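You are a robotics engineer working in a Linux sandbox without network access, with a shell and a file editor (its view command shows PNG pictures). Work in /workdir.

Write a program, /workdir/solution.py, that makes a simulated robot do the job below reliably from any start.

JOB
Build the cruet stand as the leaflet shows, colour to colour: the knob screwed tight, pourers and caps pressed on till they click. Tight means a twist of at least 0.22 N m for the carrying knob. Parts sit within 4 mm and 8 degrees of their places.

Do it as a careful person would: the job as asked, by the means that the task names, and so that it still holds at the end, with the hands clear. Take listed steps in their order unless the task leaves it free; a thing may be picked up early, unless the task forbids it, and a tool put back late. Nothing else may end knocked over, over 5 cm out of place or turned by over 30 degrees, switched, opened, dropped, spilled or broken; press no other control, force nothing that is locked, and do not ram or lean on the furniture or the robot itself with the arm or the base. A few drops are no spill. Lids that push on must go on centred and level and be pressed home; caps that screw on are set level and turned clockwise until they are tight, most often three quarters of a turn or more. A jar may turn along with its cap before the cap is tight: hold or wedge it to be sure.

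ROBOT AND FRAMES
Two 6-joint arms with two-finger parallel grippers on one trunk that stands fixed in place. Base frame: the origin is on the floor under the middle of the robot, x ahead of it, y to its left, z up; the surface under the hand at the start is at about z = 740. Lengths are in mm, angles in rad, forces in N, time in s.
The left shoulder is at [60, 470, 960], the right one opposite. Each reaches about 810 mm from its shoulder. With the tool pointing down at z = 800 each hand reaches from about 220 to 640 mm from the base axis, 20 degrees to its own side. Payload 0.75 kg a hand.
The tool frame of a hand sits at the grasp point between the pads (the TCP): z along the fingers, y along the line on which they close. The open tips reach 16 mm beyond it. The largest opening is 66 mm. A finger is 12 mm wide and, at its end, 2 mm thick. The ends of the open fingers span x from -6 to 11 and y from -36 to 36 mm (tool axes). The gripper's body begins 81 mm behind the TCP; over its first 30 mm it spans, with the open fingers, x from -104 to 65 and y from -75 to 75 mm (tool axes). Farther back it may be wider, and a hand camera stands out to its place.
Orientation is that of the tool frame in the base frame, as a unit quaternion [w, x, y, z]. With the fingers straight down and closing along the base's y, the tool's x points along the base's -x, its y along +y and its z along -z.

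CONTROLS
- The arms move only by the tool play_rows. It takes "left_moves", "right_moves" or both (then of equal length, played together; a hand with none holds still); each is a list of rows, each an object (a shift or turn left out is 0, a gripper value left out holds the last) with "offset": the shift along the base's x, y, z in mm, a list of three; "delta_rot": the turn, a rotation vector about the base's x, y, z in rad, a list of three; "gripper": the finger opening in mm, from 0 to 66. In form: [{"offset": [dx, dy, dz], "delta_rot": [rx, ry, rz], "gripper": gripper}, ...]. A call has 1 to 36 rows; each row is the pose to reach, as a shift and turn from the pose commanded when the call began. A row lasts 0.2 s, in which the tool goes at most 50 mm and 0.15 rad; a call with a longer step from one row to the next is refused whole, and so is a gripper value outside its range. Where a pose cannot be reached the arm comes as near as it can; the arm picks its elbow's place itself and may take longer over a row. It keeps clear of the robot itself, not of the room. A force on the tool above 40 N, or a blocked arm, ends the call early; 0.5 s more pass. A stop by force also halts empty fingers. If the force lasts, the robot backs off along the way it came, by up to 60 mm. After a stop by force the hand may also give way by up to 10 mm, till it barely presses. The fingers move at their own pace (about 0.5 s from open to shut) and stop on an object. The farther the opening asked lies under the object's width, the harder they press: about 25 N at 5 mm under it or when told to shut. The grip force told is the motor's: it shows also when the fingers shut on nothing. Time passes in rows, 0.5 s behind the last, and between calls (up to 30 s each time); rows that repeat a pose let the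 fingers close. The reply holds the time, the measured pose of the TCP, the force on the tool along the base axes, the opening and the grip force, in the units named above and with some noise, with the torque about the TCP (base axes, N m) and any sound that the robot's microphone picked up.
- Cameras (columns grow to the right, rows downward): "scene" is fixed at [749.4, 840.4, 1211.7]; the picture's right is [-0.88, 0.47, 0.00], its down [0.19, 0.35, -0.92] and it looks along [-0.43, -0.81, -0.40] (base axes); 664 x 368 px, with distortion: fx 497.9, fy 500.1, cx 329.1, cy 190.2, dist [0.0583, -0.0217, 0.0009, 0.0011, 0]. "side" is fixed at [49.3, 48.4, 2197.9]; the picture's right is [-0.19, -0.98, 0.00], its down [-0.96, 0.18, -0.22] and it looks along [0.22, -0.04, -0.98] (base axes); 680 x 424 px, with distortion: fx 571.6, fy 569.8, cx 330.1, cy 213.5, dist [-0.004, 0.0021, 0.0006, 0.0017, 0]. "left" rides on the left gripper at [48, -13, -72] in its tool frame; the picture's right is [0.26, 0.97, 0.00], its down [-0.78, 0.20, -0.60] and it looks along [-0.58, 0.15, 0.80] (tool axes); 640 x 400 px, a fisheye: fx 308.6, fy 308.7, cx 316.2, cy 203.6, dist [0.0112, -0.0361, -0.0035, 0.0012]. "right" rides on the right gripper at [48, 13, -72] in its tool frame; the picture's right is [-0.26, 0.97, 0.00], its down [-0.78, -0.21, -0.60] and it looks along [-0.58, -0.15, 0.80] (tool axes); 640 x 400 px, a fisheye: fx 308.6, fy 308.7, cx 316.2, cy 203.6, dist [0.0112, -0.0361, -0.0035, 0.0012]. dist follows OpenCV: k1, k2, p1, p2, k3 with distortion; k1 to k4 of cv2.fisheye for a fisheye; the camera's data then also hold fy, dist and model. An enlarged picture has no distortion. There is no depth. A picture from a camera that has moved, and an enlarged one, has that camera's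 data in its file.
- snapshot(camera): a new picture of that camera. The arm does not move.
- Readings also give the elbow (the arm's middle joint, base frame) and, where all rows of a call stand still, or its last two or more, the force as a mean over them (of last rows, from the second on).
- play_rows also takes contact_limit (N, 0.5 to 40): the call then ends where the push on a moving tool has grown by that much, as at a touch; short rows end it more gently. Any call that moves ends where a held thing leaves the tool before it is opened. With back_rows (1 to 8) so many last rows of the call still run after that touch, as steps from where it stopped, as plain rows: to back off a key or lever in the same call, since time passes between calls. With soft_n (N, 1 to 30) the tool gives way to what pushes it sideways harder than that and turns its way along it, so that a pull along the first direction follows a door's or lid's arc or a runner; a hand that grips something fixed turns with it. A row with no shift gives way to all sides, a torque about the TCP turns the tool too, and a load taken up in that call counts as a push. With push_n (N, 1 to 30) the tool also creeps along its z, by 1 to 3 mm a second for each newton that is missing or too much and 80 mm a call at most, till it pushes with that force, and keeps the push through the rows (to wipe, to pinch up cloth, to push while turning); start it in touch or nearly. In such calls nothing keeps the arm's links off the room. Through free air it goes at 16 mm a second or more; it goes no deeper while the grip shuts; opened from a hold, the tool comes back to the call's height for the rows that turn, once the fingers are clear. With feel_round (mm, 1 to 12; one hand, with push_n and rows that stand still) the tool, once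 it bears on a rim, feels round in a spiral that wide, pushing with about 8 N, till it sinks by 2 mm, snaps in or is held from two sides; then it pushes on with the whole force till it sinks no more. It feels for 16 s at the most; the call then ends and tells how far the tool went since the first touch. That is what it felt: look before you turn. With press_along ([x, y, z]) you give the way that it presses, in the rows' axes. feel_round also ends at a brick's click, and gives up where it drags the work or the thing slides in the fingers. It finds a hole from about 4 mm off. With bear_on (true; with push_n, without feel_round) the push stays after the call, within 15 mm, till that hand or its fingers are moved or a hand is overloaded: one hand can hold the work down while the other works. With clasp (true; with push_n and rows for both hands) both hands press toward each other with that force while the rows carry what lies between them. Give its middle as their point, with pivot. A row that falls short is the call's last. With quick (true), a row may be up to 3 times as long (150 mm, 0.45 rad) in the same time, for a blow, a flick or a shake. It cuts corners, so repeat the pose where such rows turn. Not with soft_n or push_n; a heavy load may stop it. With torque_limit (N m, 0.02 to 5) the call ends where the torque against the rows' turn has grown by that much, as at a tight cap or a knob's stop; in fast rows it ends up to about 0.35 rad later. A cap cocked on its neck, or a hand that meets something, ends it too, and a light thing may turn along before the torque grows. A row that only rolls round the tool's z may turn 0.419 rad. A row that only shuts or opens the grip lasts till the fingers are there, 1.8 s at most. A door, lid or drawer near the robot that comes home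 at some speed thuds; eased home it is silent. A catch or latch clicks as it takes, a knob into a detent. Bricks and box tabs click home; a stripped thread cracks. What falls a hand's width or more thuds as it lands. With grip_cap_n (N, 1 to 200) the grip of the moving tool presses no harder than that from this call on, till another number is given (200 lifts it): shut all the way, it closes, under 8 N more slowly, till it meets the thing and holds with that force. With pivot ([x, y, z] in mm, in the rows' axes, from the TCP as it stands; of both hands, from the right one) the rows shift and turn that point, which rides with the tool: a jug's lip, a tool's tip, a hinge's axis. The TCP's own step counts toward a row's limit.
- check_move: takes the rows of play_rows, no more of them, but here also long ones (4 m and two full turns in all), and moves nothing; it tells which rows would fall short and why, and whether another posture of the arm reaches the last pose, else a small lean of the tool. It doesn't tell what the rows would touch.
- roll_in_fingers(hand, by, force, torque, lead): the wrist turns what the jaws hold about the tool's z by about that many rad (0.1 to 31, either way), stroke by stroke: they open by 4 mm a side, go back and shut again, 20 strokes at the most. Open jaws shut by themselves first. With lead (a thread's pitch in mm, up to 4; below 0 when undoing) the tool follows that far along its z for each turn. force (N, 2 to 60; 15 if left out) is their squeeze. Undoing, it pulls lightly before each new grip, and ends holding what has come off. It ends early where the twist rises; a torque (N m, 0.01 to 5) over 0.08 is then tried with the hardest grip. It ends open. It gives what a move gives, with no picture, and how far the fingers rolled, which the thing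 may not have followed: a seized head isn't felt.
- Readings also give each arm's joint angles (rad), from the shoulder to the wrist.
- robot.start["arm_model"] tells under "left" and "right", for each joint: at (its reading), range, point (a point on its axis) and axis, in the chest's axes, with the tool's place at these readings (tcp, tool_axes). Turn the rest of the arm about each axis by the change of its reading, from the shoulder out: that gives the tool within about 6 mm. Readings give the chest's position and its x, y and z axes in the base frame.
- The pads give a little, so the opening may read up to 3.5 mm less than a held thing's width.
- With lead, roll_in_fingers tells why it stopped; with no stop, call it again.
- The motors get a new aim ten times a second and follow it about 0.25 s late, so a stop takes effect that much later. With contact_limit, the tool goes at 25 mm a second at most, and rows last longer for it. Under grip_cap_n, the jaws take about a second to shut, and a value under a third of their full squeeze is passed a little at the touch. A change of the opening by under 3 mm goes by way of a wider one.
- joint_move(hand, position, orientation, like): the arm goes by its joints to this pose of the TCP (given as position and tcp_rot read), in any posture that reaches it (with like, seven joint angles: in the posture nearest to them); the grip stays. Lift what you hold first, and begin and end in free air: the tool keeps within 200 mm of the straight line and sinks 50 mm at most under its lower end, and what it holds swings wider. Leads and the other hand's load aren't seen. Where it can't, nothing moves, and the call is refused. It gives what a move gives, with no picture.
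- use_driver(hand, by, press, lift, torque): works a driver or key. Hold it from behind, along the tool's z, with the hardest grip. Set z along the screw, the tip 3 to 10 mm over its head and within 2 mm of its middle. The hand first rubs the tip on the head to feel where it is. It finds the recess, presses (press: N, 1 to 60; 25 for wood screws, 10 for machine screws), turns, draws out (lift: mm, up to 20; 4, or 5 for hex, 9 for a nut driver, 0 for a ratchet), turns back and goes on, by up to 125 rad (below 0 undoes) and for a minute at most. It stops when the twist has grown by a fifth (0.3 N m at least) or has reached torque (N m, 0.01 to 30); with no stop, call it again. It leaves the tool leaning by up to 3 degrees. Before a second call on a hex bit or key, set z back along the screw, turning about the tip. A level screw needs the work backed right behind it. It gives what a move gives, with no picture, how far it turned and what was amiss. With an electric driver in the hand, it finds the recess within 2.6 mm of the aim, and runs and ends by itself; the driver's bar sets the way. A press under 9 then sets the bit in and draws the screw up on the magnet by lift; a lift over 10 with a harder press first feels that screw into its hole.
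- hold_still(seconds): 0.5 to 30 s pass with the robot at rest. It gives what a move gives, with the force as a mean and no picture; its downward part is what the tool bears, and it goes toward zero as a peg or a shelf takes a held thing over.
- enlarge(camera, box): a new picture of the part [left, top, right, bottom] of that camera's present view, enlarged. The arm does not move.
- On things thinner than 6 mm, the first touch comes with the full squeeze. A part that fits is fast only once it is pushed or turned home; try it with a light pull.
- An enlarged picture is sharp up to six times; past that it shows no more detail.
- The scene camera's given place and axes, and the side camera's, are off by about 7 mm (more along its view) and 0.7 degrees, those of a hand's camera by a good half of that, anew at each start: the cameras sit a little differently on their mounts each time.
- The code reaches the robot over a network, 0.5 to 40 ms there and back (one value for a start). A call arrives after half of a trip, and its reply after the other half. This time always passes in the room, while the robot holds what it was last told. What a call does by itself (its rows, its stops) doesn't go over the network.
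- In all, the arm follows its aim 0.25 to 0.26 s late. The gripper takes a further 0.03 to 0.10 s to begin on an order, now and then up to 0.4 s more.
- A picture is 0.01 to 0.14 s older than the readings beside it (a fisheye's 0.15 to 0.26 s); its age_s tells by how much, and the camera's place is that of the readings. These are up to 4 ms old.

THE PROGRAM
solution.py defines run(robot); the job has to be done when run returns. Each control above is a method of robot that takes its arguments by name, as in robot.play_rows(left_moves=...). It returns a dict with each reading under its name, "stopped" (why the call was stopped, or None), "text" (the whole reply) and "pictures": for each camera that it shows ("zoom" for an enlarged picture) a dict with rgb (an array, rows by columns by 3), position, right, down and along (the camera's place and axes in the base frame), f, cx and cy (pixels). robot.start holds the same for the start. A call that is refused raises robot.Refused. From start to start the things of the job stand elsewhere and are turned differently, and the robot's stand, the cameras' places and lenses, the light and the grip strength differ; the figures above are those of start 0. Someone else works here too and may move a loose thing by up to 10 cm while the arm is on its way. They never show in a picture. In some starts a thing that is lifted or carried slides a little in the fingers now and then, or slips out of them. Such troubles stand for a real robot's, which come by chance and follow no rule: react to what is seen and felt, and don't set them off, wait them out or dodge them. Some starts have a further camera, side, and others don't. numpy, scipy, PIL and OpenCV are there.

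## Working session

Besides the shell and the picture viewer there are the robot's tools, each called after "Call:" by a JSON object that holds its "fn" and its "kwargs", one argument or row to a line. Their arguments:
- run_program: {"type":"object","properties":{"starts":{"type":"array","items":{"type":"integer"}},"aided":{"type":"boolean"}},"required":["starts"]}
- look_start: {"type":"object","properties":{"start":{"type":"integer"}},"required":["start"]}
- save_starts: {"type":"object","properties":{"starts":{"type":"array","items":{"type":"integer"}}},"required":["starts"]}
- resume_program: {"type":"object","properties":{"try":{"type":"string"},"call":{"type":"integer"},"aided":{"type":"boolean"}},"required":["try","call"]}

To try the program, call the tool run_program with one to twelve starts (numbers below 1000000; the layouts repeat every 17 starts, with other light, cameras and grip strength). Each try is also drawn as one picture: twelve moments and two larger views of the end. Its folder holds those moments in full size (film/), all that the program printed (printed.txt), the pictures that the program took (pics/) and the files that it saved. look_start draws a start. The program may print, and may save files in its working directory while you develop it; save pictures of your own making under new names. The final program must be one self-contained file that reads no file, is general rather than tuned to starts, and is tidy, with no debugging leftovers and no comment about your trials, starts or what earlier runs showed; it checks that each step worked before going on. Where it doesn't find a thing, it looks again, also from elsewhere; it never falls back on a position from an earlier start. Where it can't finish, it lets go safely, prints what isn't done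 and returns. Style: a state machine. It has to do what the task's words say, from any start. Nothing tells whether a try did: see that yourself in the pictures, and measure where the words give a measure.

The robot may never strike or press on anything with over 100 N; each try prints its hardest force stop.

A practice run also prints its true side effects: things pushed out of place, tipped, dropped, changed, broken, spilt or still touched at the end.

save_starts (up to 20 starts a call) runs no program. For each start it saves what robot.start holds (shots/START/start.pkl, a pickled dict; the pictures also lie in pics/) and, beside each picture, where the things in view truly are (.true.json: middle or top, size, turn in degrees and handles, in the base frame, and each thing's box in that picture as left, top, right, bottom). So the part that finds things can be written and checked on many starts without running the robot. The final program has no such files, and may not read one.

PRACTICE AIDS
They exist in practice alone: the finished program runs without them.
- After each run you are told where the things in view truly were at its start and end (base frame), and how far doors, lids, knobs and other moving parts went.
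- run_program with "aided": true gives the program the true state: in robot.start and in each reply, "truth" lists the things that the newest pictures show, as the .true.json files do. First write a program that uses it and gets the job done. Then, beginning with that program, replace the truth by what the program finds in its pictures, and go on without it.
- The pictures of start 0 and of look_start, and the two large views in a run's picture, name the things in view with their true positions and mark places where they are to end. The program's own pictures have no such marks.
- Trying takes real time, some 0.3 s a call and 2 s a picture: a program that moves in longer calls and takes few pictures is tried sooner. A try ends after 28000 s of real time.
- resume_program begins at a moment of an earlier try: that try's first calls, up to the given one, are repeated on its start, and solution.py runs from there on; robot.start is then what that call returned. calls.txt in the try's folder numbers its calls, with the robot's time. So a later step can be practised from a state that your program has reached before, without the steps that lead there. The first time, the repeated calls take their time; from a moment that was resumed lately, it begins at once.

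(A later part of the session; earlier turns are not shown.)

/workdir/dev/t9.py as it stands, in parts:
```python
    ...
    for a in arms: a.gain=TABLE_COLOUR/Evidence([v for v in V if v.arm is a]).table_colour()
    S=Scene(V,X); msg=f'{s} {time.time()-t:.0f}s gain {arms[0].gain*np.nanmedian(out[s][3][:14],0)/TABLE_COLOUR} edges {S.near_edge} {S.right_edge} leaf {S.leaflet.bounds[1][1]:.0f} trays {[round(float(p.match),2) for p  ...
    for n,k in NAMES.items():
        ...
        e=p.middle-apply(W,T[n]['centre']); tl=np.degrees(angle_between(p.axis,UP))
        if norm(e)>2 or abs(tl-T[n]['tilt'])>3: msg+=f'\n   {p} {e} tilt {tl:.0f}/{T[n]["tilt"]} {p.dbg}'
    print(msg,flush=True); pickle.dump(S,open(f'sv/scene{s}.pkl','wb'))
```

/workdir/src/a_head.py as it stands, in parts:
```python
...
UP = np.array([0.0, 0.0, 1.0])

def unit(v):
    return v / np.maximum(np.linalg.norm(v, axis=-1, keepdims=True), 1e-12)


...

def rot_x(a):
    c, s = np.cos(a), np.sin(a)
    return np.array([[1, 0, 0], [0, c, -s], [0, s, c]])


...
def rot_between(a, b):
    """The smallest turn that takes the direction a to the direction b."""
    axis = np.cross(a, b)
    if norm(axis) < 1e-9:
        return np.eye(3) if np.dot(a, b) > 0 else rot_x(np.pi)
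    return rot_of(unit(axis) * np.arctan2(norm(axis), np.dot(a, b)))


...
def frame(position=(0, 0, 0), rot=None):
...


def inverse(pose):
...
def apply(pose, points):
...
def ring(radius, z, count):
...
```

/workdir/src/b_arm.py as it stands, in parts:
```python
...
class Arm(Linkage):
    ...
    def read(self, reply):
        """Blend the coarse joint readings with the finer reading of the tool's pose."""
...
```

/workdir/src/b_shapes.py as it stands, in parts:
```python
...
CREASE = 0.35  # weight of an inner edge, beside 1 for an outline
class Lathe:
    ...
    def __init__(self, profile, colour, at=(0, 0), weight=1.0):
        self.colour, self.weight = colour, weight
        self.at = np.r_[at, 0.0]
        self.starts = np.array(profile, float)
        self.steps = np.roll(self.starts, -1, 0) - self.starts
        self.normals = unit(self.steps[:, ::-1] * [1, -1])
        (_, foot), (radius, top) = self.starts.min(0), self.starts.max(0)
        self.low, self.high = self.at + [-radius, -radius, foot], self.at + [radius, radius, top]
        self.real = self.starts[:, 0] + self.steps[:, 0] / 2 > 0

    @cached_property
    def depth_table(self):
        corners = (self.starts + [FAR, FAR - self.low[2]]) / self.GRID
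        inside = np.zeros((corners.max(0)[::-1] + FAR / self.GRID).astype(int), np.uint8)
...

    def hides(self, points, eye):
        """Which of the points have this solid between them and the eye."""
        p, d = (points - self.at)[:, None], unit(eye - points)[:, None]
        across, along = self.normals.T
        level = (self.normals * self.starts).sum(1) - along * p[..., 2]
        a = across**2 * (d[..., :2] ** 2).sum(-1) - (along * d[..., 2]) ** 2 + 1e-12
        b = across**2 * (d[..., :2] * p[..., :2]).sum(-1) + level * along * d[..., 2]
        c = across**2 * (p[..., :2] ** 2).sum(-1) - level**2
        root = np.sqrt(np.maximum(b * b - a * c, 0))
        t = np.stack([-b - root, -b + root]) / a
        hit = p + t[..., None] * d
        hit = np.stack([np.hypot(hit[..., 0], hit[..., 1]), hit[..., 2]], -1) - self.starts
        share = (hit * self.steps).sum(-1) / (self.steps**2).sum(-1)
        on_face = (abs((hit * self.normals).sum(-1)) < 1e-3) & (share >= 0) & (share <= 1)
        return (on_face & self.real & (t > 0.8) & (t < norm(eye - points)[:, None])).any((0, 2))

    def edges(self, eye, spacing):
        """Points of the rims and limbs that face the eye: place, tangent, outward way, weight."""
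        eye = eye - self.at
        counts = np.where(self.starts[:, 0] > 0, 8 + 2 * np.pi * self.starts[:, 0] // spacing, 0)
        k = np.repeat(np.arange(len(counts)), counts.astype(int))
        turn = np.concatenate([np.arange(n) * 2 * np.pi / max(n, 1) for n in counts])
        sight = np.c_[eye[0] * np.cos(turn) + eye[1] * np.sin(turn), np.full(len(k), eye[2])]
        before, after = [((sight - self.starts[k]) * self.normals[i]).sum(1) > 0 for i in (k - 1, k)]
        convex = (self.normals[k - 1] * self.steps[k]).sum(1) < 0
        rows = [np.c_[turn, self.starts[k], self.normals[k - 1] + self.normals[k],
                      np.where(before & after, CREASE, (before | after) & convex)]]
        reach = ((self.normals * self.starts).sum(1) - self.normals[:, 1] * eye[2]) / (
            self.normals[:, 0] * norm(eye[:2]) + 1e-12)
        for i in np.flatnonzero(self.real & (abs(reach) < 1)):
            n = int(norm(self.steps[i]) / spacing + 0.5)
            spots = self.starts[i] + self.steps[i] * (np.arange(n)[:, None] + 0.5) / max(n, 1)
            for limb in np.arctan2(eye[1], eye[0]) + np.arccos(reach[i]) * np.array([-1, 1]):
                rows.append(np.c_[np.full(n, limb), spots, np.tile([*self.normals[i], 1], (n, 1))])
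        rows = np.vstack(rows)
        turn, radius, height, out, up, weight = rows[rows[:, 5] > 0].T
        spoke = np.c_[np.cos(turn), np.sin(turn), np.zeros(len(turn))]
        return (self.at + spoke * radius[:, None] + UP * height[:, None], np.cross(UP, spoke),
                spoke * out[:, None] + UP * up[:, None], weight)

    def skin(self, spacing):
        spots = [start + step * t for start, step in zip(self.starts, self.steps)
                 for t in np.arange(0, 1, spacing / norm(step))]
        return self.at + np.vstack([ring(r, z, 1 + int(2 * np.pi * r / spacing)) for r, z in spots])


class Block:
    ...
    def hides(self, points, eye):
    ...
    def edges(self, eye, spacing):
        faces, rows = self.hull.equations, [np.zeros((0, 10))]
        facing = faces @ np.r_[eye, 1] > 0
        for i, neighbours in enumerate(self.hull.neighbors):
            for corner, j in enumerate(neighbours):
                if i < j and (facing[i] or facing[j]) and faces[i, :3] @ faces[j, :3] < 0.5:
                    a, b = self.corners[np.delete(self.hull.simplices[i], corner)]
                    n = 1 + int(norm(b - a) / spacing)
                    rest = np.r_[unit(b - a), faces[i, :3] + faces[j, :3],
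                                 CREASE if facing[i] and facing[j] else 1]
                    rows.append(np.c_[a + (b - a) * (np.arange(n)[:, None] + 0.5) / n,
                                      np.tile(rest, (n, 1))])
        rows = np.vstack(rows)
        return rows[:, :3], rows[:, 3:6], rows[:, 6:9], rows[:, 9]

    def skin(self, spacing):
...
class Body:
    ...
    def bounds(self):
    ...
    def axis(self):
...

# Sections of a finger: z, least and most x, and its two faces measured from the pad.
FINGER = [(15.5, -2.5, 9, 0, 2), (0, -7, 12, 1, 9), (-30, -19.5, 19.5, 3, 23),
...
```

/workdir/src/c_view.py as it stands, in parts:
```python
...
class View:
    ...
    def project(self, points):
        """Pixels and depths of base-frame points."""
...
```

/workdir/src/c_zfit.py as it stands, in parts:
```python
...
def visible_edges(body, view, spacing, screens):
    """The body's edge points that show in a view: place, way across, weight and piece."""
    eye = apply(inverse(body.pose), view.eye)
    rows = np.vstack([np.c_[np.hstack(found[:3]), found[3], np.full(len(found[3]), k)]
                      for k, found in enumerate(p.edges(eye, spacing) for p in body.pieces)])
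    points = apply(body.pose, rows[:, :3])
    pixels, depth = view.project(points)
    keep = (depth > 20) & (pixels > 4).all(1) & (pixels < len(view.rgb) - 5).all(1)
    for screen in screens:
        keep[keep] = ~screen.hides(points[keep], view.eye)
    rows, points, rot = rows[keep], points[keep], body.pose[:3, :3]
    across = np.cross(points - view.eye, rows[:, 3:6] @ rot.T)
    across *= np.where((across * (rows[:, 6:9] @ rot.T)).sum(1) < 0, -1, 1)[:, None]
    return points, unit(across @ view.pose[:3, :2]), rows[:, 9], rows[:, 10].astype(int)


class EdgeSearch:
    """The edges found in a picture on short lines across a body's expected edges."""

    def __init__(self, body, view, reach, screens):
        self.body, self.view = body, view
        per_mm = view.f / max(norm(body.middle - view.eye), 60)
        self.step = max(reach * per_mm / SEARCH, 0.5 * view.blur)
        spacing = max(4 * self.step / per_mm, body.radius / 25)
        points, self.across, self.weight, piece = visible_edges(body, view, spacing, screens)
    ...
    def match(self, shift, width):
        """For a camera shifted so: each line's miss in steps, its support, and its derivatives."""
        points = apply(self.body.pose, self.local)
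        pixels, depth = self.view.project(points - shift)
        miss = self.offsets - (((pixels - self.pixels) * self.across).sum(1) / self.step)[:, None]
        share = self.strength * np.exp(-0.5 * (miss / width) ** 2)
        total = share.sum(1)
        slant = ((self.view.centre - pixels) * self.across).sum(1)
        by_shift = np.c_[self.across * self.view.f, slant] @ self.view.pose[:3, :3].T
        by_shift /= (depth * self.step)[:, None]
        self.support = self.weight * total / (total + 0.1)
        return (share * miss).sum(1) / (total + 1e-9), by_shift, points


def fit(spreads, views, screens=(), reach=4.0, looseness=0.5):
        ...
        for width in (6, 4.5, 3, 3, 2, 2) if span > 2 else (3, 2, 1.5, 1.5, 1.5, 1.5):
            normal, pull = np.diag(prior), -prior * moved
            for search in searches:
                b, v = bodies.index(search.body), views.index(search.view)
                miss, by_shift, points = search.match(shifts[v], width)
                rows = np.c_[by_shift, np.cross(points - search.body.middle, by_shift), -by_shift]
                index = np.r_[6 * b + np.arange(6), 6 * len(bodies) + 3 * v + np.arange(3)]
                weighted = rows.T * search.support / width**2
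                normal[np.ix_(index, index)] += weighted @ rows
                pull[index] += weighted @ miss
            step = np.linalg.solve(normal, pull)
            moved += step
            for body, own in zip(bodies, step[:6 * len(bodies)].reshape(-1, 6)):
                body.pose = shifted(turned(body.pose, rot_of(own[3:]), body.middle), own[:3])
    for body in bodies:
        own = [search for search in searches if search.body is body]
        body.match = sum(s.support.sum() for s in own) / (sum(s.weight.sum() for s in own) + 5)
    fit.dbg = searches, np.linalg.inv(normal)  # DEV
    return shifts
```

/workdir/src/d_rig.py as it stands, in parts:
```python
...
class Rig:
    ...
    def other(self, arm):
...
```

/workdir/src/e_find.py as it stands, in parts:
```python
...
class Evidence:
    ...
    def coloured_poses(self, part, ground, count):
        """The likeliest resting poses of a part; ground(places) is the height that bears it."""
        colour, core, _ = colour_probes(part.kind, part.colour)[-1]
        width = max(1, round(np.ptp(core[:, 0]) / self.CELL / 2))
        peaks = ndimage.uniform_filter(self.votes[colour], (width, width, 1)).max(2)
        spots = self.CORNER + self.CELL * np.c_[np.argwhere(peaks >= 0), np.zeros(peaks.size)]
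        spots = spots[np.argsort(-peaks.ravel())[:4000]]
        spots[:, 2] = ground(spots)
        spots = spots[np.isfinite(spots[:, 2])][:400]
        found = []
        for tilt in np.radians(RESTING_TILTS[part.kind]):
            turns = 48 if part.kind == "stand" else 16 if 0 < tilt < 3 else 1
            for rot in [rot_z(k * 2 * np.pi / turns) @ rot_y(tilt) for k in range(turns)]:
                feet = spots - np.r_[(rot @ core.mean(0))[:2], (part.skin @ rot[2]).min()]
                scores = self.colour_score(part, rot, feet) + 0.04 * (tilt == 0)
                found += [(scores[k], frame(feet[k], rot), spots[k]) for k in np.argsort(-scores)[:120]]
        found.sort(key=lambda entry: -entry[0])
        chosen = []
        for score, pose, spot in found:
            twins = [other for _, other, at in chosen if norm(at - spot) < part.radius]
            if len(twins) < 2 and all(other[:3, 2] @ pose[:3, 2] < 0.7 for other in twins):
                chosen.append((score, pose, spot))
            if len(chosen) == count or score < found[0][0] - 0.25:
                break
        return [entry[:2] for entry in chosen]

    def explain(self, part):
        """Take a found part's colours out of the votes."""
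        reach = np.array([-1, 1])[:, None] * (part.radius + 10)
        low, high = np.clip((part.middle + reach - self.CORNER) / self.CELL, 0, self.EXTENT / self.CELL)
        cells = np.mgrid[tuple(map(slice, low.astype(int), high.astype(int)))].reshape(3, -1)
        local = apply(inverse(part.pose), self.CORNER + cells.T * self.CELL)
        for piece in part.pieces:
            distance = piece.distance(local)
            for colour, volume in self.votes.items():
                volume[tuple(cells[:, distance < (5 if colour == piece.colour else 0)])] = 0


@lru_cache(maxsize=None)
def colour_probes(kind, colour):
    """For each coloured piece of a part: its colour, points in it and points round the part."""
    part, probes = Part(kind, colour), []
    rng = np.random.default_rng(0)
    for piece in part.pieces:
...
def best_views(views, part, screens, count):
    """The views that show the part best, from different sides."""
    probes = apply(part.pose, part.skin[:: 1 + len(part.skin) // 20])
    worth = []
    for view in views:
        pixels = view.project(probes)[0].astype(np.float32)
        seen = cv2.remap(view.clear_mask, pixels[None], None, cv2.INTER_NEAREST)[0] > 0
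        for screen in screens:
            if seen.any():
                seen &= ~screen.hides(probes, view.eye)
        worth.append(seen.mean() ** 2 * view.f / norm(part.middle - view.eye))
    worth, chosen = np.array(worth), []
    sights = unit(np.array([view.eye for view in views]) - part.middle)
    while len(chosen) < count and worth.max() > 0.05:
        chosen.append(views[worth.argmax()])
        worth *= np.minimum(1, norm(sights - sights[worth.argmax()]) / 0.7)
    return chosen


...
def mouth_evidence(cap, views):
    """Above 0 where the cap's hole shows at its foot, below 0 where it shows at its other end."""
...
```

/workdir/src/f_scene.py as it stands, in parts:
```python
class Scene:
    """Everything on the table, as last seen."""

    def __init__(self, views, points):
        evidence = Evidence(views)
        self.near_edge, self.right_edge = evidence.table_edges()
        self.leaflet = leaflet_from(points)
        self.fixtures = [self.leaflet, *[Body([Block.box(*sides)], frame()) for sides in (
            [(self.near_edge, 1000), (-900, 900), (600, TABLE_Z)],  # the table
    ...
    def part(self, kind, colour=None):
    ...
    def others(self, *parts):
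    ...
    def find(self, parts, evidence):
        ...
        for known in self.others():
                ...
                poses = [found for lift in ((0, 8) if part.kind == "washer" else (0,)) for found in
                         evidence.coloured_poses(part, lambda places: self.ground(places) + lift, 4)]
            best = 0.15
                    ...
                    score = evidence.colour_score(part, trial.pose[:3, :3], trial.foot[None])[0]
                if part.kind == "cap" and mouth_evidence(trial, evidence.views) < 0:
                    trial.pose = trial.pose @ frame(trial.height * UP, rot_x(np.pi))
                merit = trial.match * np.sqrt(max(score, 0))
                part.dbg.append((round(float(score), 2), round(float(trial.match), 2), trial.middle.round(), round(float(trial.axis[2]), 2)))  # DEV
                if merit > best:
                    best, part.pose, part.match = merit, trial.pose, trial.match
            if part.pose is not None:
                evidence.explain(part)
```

View /workdir/dev/a.png

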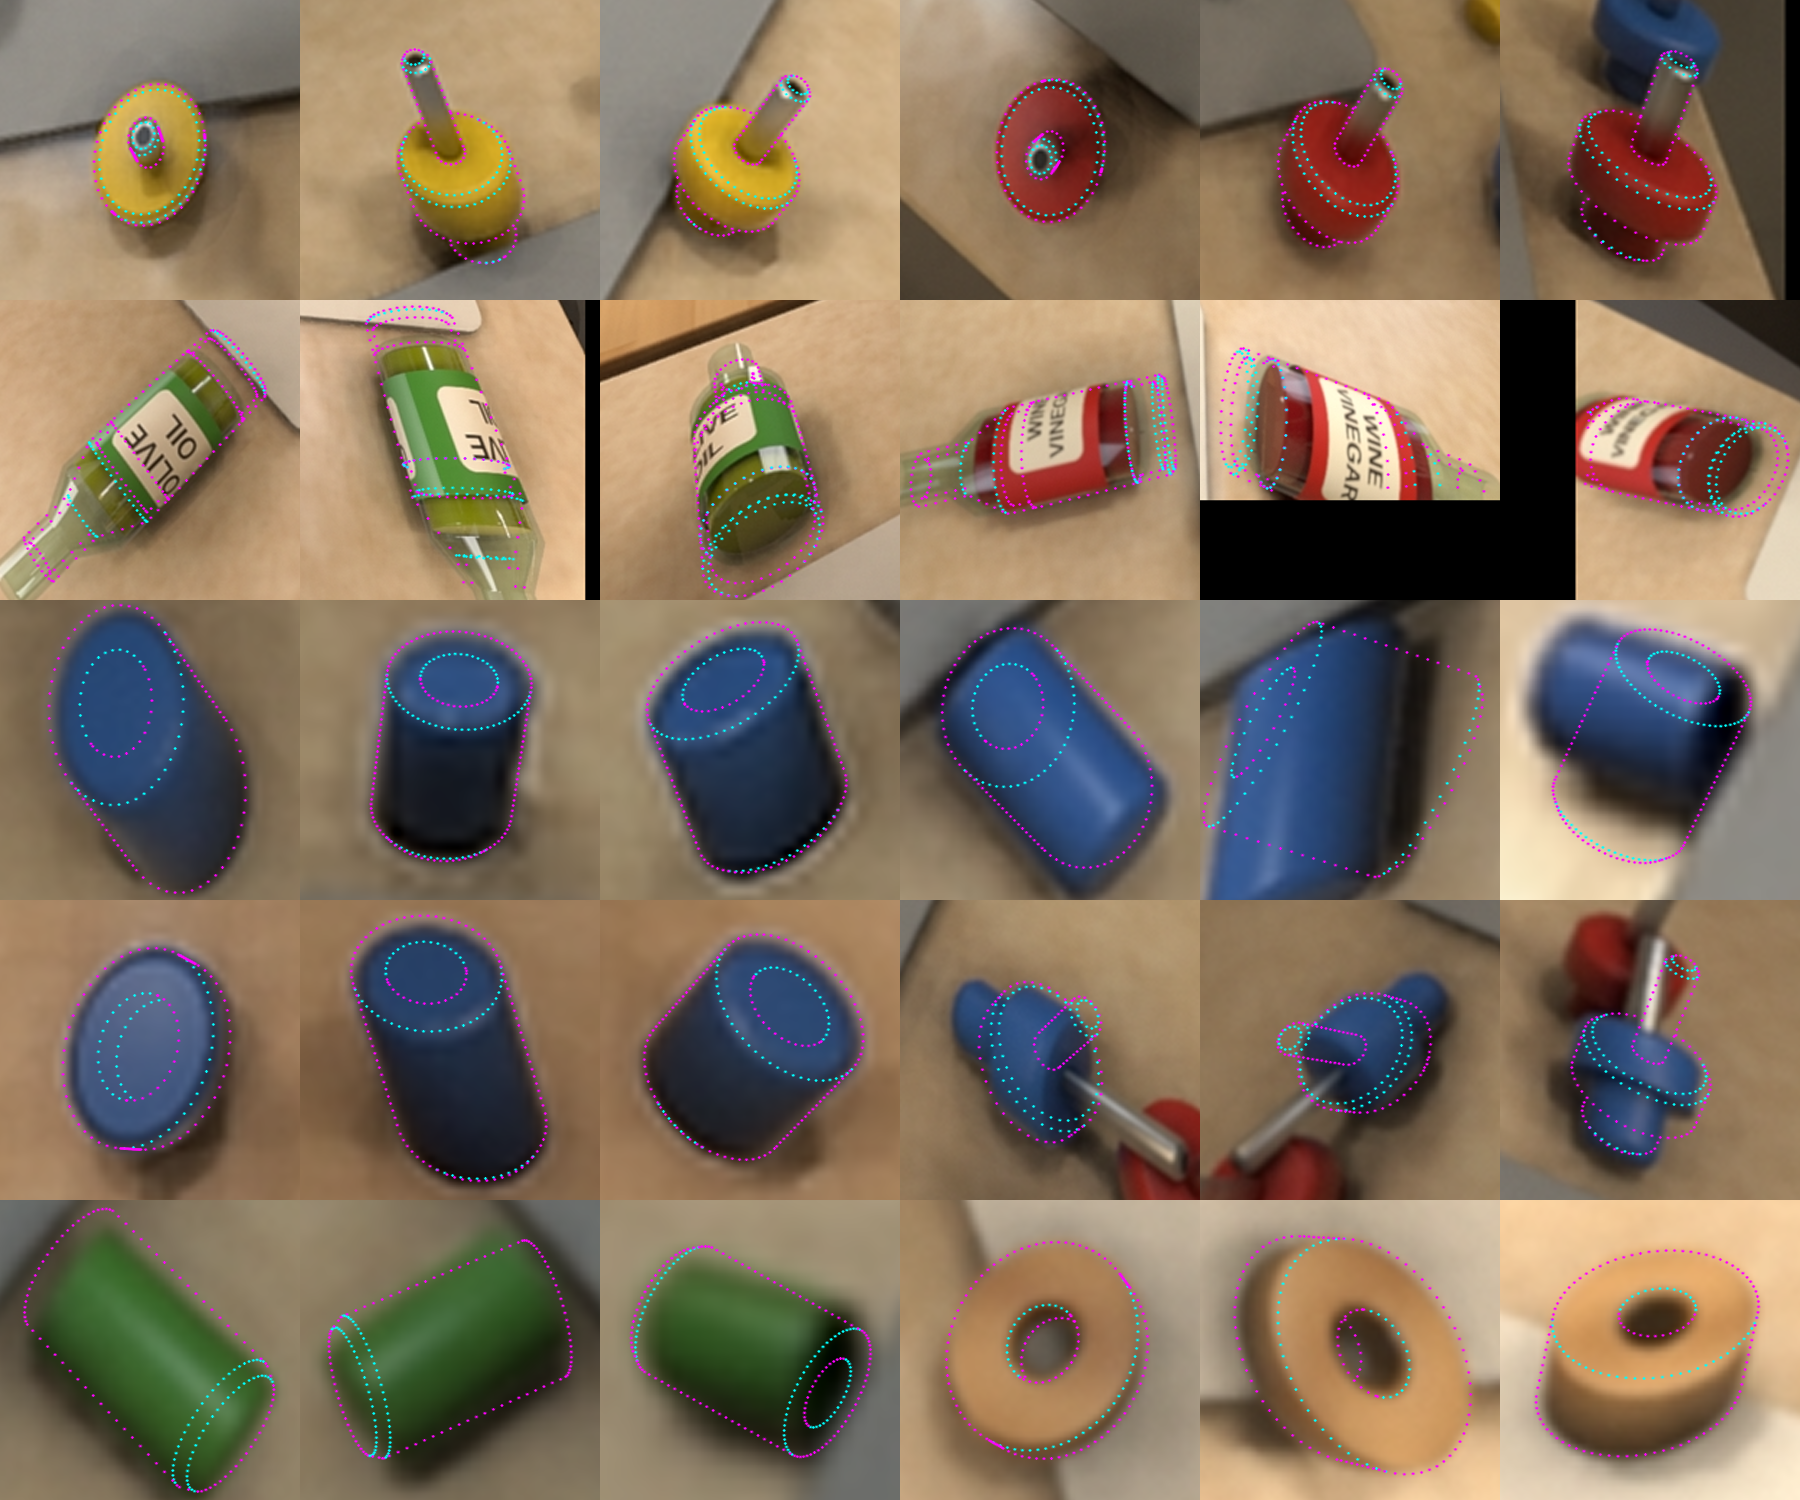

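```bash
cd /workdir; python - <<'E'
import re,glob
for f in glob.glob('src/*.py'):
    s=open(f).read().replace('np.cross(','cross('); open(f,'w').write(s)
s=open('src/a_head.py').read()
a=s.index('def unit'); b=s.index('def rot_x')
s=s[:a]+'''def dot(a, b):
    return np.einsum("...i,...i->...", a, b)


def norm(v):
    return np.sqrt(dot(v, v))


def unit(v):
    return v / (norm(v)[..., None] + 1e-12)


def cross(a, b):
    a, b, next_, last = np.asarray(a), np.asarray(b), (1, 2, 0), (2, 0, 1)
    return a.take(next_, -1) * b.take(last, -1) - a.take(last, -1) * b.take(next_, -1)


'''+s[b:]
open('src/a_head.py','w').write(s)
s=open('src/b_shapes.py').read()
a=s.index('    def hides(self, points, eye):\n        """Which'); b=s.index('    def skin(self, spacing):\n        spots')
s=s[:a]+'''    def hides(self, points, eye):
        """Which of the points have this solid between them and the eye."""
        (x, y, z), (dx, dy, dz) = (points - self.at).T, unit(eye - points).T
        r0, z0, dr, dh, out, up, level = self.faces
        level = level - up * z
        a = out**2 * (dx * dx + dy * dy) - (up * dz) ** 2 + 1e-12
        b = out**2 * (dx * x + dy * y) + level * up * dz
        root = np.sqrt(np.maximum(b * b - a * (out**2 * (x * x + y * y) - level**2), 0))
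        t = np.array([-b - root, -b + root]) / a
        r, h = np.sqrt((x + t * dx) ** 2 + (y + t * dy) ** 2) - r0, z + t * dz - z0
        share = (r * dr + h * dh) / (dr * dr + dh * dh)
        on_face = (abs(r * out + h * up) < 1e-3) & (abs(share - 0.5) <= 0.5)
        return (on_face & (t > 0.8) & (t < norm(eye - points))).any((0, 1))

    @lru_cache(maxsize=None)
    def rim_points(self, spacing):
        """Points along the rims: their corner of the profile, spoke, place and outward way."""
        counts = np.where(self.starts[:, 0] > 0, 8 + 2 * np.pi * self.starts[:, 0] // spacing, 0)
        k = np.repeat(np.arange(len(counts)), counts.astype(int))
        spokes = np.vstack([ring(1, 0, int(n)) for n in counts if n])
        way = self.normals[k - 1] + self.normals[k]
        return (k, spokes, self.at + spokes * self.starts[k, :1] + UP * self.starts[k, 1:],
                spokes * way[:, :1] + UP * way[:, 1:])

    def edges(self, eye, spacing):
        """Points of the rims and limbs that face the eye: place, tangent, outward way, weight."""
        k, spokes, points, ways = self.rim_points(2 ** (round(2 * np.log2(spacing)) / 2))
        eye = eye - self.at
        out, up = self.normals.T
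        level, sight = dot(self.normals, self.starts) - up * eye[2], spokes @ eye
        before, after = sight * out[k - 1] > level[k - 1], sight * out[k] > level[k]
        weights = np.where(before & after, CREASE, (before | after) & self.convex[k])
        reach = level / (out * norm(eye[:2]) + 1e-12)
        counts = (norm(self.steps) / spacing + 0.5).astype(int) * (self.real & (abs(reach) < 1))
        i = np.repeat(np.arange(len(counts)), 2 * counts)
        number = np.arange(len(i)) - 2 * (np.cumsum(counts) - counts)[i]
        spots = self.starts[i] + self.steps[i] * ((number // 2 + 0.5) / counts[i])[:, None]
        turn = np.arctan2(eye[1], eye[0]) + np.arccos(reach[i]) * (number % 2 * 2 - 1)
        limbs, keep = np.array([np.cos(turn), np.sin(turn), 0 * turn]).T, weights > 0
        return (np.concatenate([points[keep], self.at + limbs * spots[:, :1] + UP * spots[:, 1:]]),
                cross(UP, np.concatenate([spokes[keep], limbs])),
                np.concatenate([ways[keep], limbs * out[i, None] + UP * up[i, None]]),
                np.concatenate([weights[keep], np.ones(len(i))]))

'''+s[b:]
s=s.replace('''        self.real = self.starts[:, 0] + self.steps[:, 0] / 2 > 0
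''','''        self.real = self.starts[:, 0] + self.steps[:, 0] / 2 > 0
        self.convex = dot(np.roll(self.normals, 1, 0), self.steps) < 0
        faces = np.c_[self.starts, self.steps, self.normals, dot(self.normals, self.starts)]
        self.faces = faces[self.real].T[..., None]
''')
a=s.index('    def hides(self, points, eye):\n        hidden'); b=s.index('# Sections of a finger')
s=s[:a]+'''    def hides(self, points, eye):
        hidden = np.zeros(len(points), bool)
        points, eye = (points - self.foot) @ self.pose[:3, :3], (eye - self.foot) @ self.pose[:3, :3]
        sight = unit(points - eye)
        for piece in self.pieces:
            if piece.colour != "glass":
                toward, size = (piece.low + piece.high) / 2 - eye, piece.high - piece.low
                near = toward @ toward - (sight @ toward) ** 2 < size @ size / 4
                if near.any():
                    hidden[near] |= piece.hides(points[near], eye)
        return hidden

    def may_hide(self, other, eye):
        own, aim = self.middle - eye, other.middle - eye
        share = min(1.0, max(0.0, own @ aim / (aim @ aim)))
        return norm(own - share * aim) < self.radius + share * other.radius


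'''+s[b:]
s=s.replace('''    def edges(self, eye, spacing):
        faces, rows = self.hull.equations, [np.zeros((0, 10))]
        facing = faces @ np.r_[eye, 1] > 0
''','@@A').replace("@@A",'''    @lru_cache(maxsize=None)
    def rim_points(self, spacing):
        """Points along the sharp edges: place, tangent and the planes of the two faces."""
        faces, rows = self.hull.equations, []
''')
a=s.index('                if i < j and (facing'); b=s.index('    def skin(self, spacing):\n        points = [')
s=s[:a]+'''                if i < j and faces[i, :3] @ faces[j, :3] < 0.5:
                    a, b = self.corners[np.delete(self.hull.simplices[i], corner)]
                    n = 1 + int(norm(b - a) / spacing)
                    rows += [np.r_[a + (b - a) * (k + 0.5) / n, unit(b - a), faces[i], faces[j]]
                             for k in range(n)]
        return np.hsplit(np.array(rows), [3, 6, 10])

    def edges(self, eye, spacing):
        points, tangents, one, two = self.rim_points(2 ** (round(2 * np.log2(spacing)) / 2))
        facing = sum(face[:, :3] @ eye + face[:, 3] > 0 for face in (one, two))
        keep = facing > 0
        return points[keep], tangents[keep], (one + two)[keep, :3], np.where(facing[keep] > 1, CREASE, 1)

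'''+s[b:]
open('src/b_shapes.py','w').write(s)

s=open('src/c_zfit.py').read()
a=s.index('    eye = apply(inverse(body.pose)'); b=s.index('class EdgeSearch')
s=s[:a]+'''    rot = body.pose[:3, :3]
    found = [piece.edges((view.eye - body.foot) @ rot, spacing) for piece in body.pieces]
    piece = np.repeat(np.arange(len(found)), [len(rows[0]) for rows in found])
    points, tangents, ways, weights = map(np.concatenate, zip(*found))
    points = apply(body.pose, points)
    pixels, depth = view.project(points)
    keep = (depth > 20) & (abs(pixels - len(view.rgb) / 2) < len(view.rgb) / 2 - 5).all(1)
    for screen in screens:
        if screen.may_hide(body, view.eye):
            keep[keep] = ~screen.hides(points[keep], view.eye)
    across = cross(points[keep] - view.eye, tangents[keep] @ rot.T)
    across *= np.where(dot(across, ways[keep] @ rot.T) < 0, -1, 1)[:, None]
    return points[keep], unit(across @ view.pose[:3, :2]), weights[keep], piece[keep]


'''+s[b:]
s=s.replace('''        self.support = self.weight * total / (total + 0.1)
''','''        self.support = self.weight * total / (total + 0.1)
        self.quality = self.weight * np.minimum(1, 2 * total)
''').replace("sum(s.support.sum() for s in own)","sum(s.quality.sum() for s in own)")
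s=s.replace("by_shift = np.c_[self.across * self.view.f, slant] @","by_shift = np.column_stack([self.across * self.view.f, slant]) @")
s=s.replace("(((pixels - self.pixels) * self.across).sum(1) / self.step)","(dot(pixels - self.pixels, self.across) / self.step)").replace("slant = ((self.view.centre - pixels) * self.across).sum(1)","slant = dot(self.view.centre - pixels, self.across)")
s=s.replace('''                rows = np.c_[by_shift, cross(points - search.body.middle, by_shift), -by_shift]
                index = np.r_[6 * b + np.arange(6), 6 * len(bodies) + 3 * v + np.arange(3)]
''','''                rows = np.hstack([by_shift, cross(points - search.body.middle, by_shift), -by_shift])
                index = np.append(6 * b + np.arange(6), 6 * len(bodies) + 3 * v + np.arange(3))
''').replace("normal[np.ix_(index, index)]","normal[index[:, None], index]")
open('src/c_zfit.py','w').write(s)

s=open('src/e_find.py').read()
s=s.replace("            if seen.any():\n","            if seen.any() and screen.may_hide(part, view.eye):\n")
a=s.index('        chosen = []\n        for score, pose, spot'); b=s.index('    def explain')
s=s[:a]+'''        chosen = []
        for score, pose, spot in found:
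            if all(norm(at - spot) > 11 or other[:3, 2] @ pose[:3, 2] < 0.8 for _, other, at in chosen):
                chosen.append((score, pose, spot))
            if len(chosen) == count or score < found[0][0] - 0.25:
                break
        return [entry[:2] for entry in chosen]

'''+s[b:]
open('src/e_find.py','w').write(s)
s=open('src/f_scene.py').read()
s=s.replace("+ lift, 4)]","+ lift, 24)]").replace('''                if part.kind == "cap" and mouth_evidence(trial, evidence.views) < 0:
                    trial.pose = trial.pose @ frame(trial.height * UP, rot_x(np.pi))
''','').replace('''                    best, part.pose, part.match = merit, trial.pose, trial.match
''','''                    best, part.pose, part.match = merit, trial.pose, trial.match
                    if trial.match > SURE and trial.axis[2] > 0.999:
                        break
''').replace("class Scene:","SURE = 0.6\n\n\nclass Scene:")
open('src/f_scene.py','w').write(s)
s=open('dev/t9.py').read()
s=s.replace("{p.dbg}","{sorted(p.dbg,key=lambda d:-d[1])[:2]}").replace("norm(e)>2","norm(e)>2.7").replace("    print(msg,","    msg+='\\n   '+' '.join(f'{p.kind[:3]}{p.match:.2f}'+(f'/{len(p.dbg)}' if len(p.dbg)>1 else '') for p in S.others())\n    print(msg,").replace("gain {arms[0].gain*np.nanmedian(out[s][3][:14],0)/TABLE_COLOUR} edges {S.near_edge} {S.right_edge} leaf {S.leaflet.bounds[1][1]:.0f} ","").replace(" minmatch {min((round(float(p.match),2),str(p)) for p in S.others())}","")
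open('dev/t9.py','w').write(s)
E
cd dev; export OMP_NUM_THREADS=1 OPENBLAS_NUM_THREADS=1; seq 170 186 | xargs -n 9 -P 2 python t9.py | sed 's/0\././g'
```

```text
179 21s trays [.87, .84]
   sta.81 cru.57/24 cru.57/24 cru.66 cru.68 col.77 kno.69 pou.82 pou.90 pou.89 pou.72 gua.88 col.81 was.85 cap.72 cap.87 cap.86 cap.89
170 21s trays [.84, .82]
   sta.80 cru.59/24 cru.61/2 cru.67 cru.61 col.79 kno.81 pou.79 pou.75/24 pou.87 pou.69 gua.89 col.73 was.79/3 cap.89 cap.89 cap.93 cap.62
171 18s trays [.85, .81]
   sta.83 cru.57/24 cru.62/5 cru.70 cru.63 col.85 kno.82 pou.89 pou.91 pou.91 pou.74 gua.92 col.91 was.86 cap.92 cap.92 cap.95 cap.90
180 21s trays [.85, .87]
   sta.83 cru.54/24 cru.64/24 cru.72 cru.66 col.88 kno.82 pou.82 pou.87 pou.90 pou.88 gua.93 col.87 was.86/2 cap.72 cap.89 cap.94 cap.72
172 26s trays [.85, .85]
   yellow cap [-.02 -.2  -.07] tilt 5/0 [(.59, .92, array([ 56., -491.,  749.]), 1.0), (.56, .57, array([ 559., -491.,  749.]), .36)]
   sta.81 cru.53/24 cru.61/24 cru.70 cru.65/24 col.86 kno.88 pou.88 pou.90 pou.89 pou.71 gua.88 col.87 was.84/2 cap.74 cap.92/8 cap.92 cap.88
181 27s trays [.85, .86]
   sta.81 cru.55/24 cru.66 cru.66/24 cru.60/24 col.83 kno.87 pou.79 pou.85/17 pou.87 pou.73 gua.94 col.79 was.76/2 cap.81 cap.90 cap.90 cap.65
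173 29s trays [.82, .84]
   blue pourer [-.44 -1.72  .68] tilt 59/55 [(.55, .62, array([ 309., -454.,  761.]), .52), (.55, .38, array([ 309., -447.,  765.]), 1.0)]
   sta.76 cru.54/24 cru.54/24 cru.65 cru.51/24 col.84 kno.81 pou.82 pou.84 pou.71 pou.62/24 gua.83 col.79 was.67/2 cap.81 cap.80 cap.90 cap.63
182 29s trays [.81, .73]
   sta.78 cru.60/24 cru.57/24 cru.65 cru.57/24 col.79 kno.75 pou.82 pou.82 pou.90 pou.73 gua.85 col.74/11 was.77/2 cap.81 cap.88/8 cap.90 cap.61
183 19s trays [.83, .85]
   sta.84 cru.63 cru.60/24 cru.71 cru.60 col.84 kno.82 pou.91 pou.90 pou.90 pou.89 gua.86 col.84/18 was.86 cap.76 cap.92 cap.85 cap.71
174 30s trays [.81, .84]
   MISSING blue cruet [(.1, .19, array([509., 441., 765.]), .04), (.11, .18, array([504., 445., 768.]), .0)]
   sta.77 cru.55/24 cru.70 cru.70/24 col.85 kno.87 pou.79 pou.84 pou.85 pou.81/15 gua.88 col.84/21 was.71/2 cap.71/7 cap.92 cap.87 cap.74
184 25s trays [.83, .79]
   MISSING yellow cruet [(.25, .22, array([ 45., -125.,  803.]), 1.0), (.26, .22, array([ 462., -129.,  80.]), .99)]
   sta.74 cru.53/24 cru.61/4 cru.62 col.80 kno.85 pou.70 pou.84 pou.84 pou.78 gua.77 col.82 was.82/2 cap.90 cap.86/14 cap.80 cap.57/17
175 24s trays [.82, .81]
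   (blue cap [ 31.42 -20.06  748.7 ] [ .99 -.06  .13] .69 .00)
   sta.81 cru.55/24 cru.57/24 cru.65 cru.65 col.86 kno.80 pou.82 pou.88 pou.91 pou.72 gua.90 col.81 was.83/3 cap.93 cap.92 cap.92 cap.69/9
185 28s trays [.82, .8]
   red cruet [ 4.69  2.07 -2.83] tilt 91/90 [(.27, .41, array([714., 362., 761.]), -.01), (.26, .32, array([706., 36., 765.]), -.15)]
   (red cap [ 444.74 -378.9   747.22] [-.05 -1.   -.02] .87 .11)
   sta.76 cru.57/24 cru.41/24 cru.67 cru.54/24 col.80 kno.78 pou.81 pou.86 pou.88 pou.65 gua.91 col.85/4 was.75 cap.88 cap.86 cap.87/8 cap.85
176 36s trays [.84, .82]
   sta.79 cru.49/24 cru.56/24 cru.55/24 cru.58/24 col.83 kno.83 pou.77 pou.83/24 pou.88 pou.69 gua.87 col.86 was.81/2 cap.70 cap.86 cap.92 cap.57/24
186 21s trays [.83, .79]
   (blue cap [ 26.46 -425.13  748.93] [.24 .05 .97] .68 .09)
   sta.77 cru.50/24 cru.64 cru.64 cru.58/24 col.89 kno.79 pou.81 pou.89 pou.85 pou.83 gua.87 col.89 was.82 cap.75 cap.87 cap.88 cap.68/24
177 27s trays [.84, .89]
   sta.82 cru.49/24 cru.61/2 cru.72/24 cru.71/24 col.86 kno.81 pou.80 pou.84/24 pou.87 pou.75 gua.93 col.86/2 was.79/2 cap.81/9 cap.89 cap.92 cap.66
178 13s trays [.86, .86]
   sta.82 cru.62 cru.67 cru.69 cru.68 col.88 kno.92 pou.84 pou.88 pou.90 pou.75 gua.92 col.87 was.83/2 cap.80/8 cap.92 cap.96 cap.85
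```

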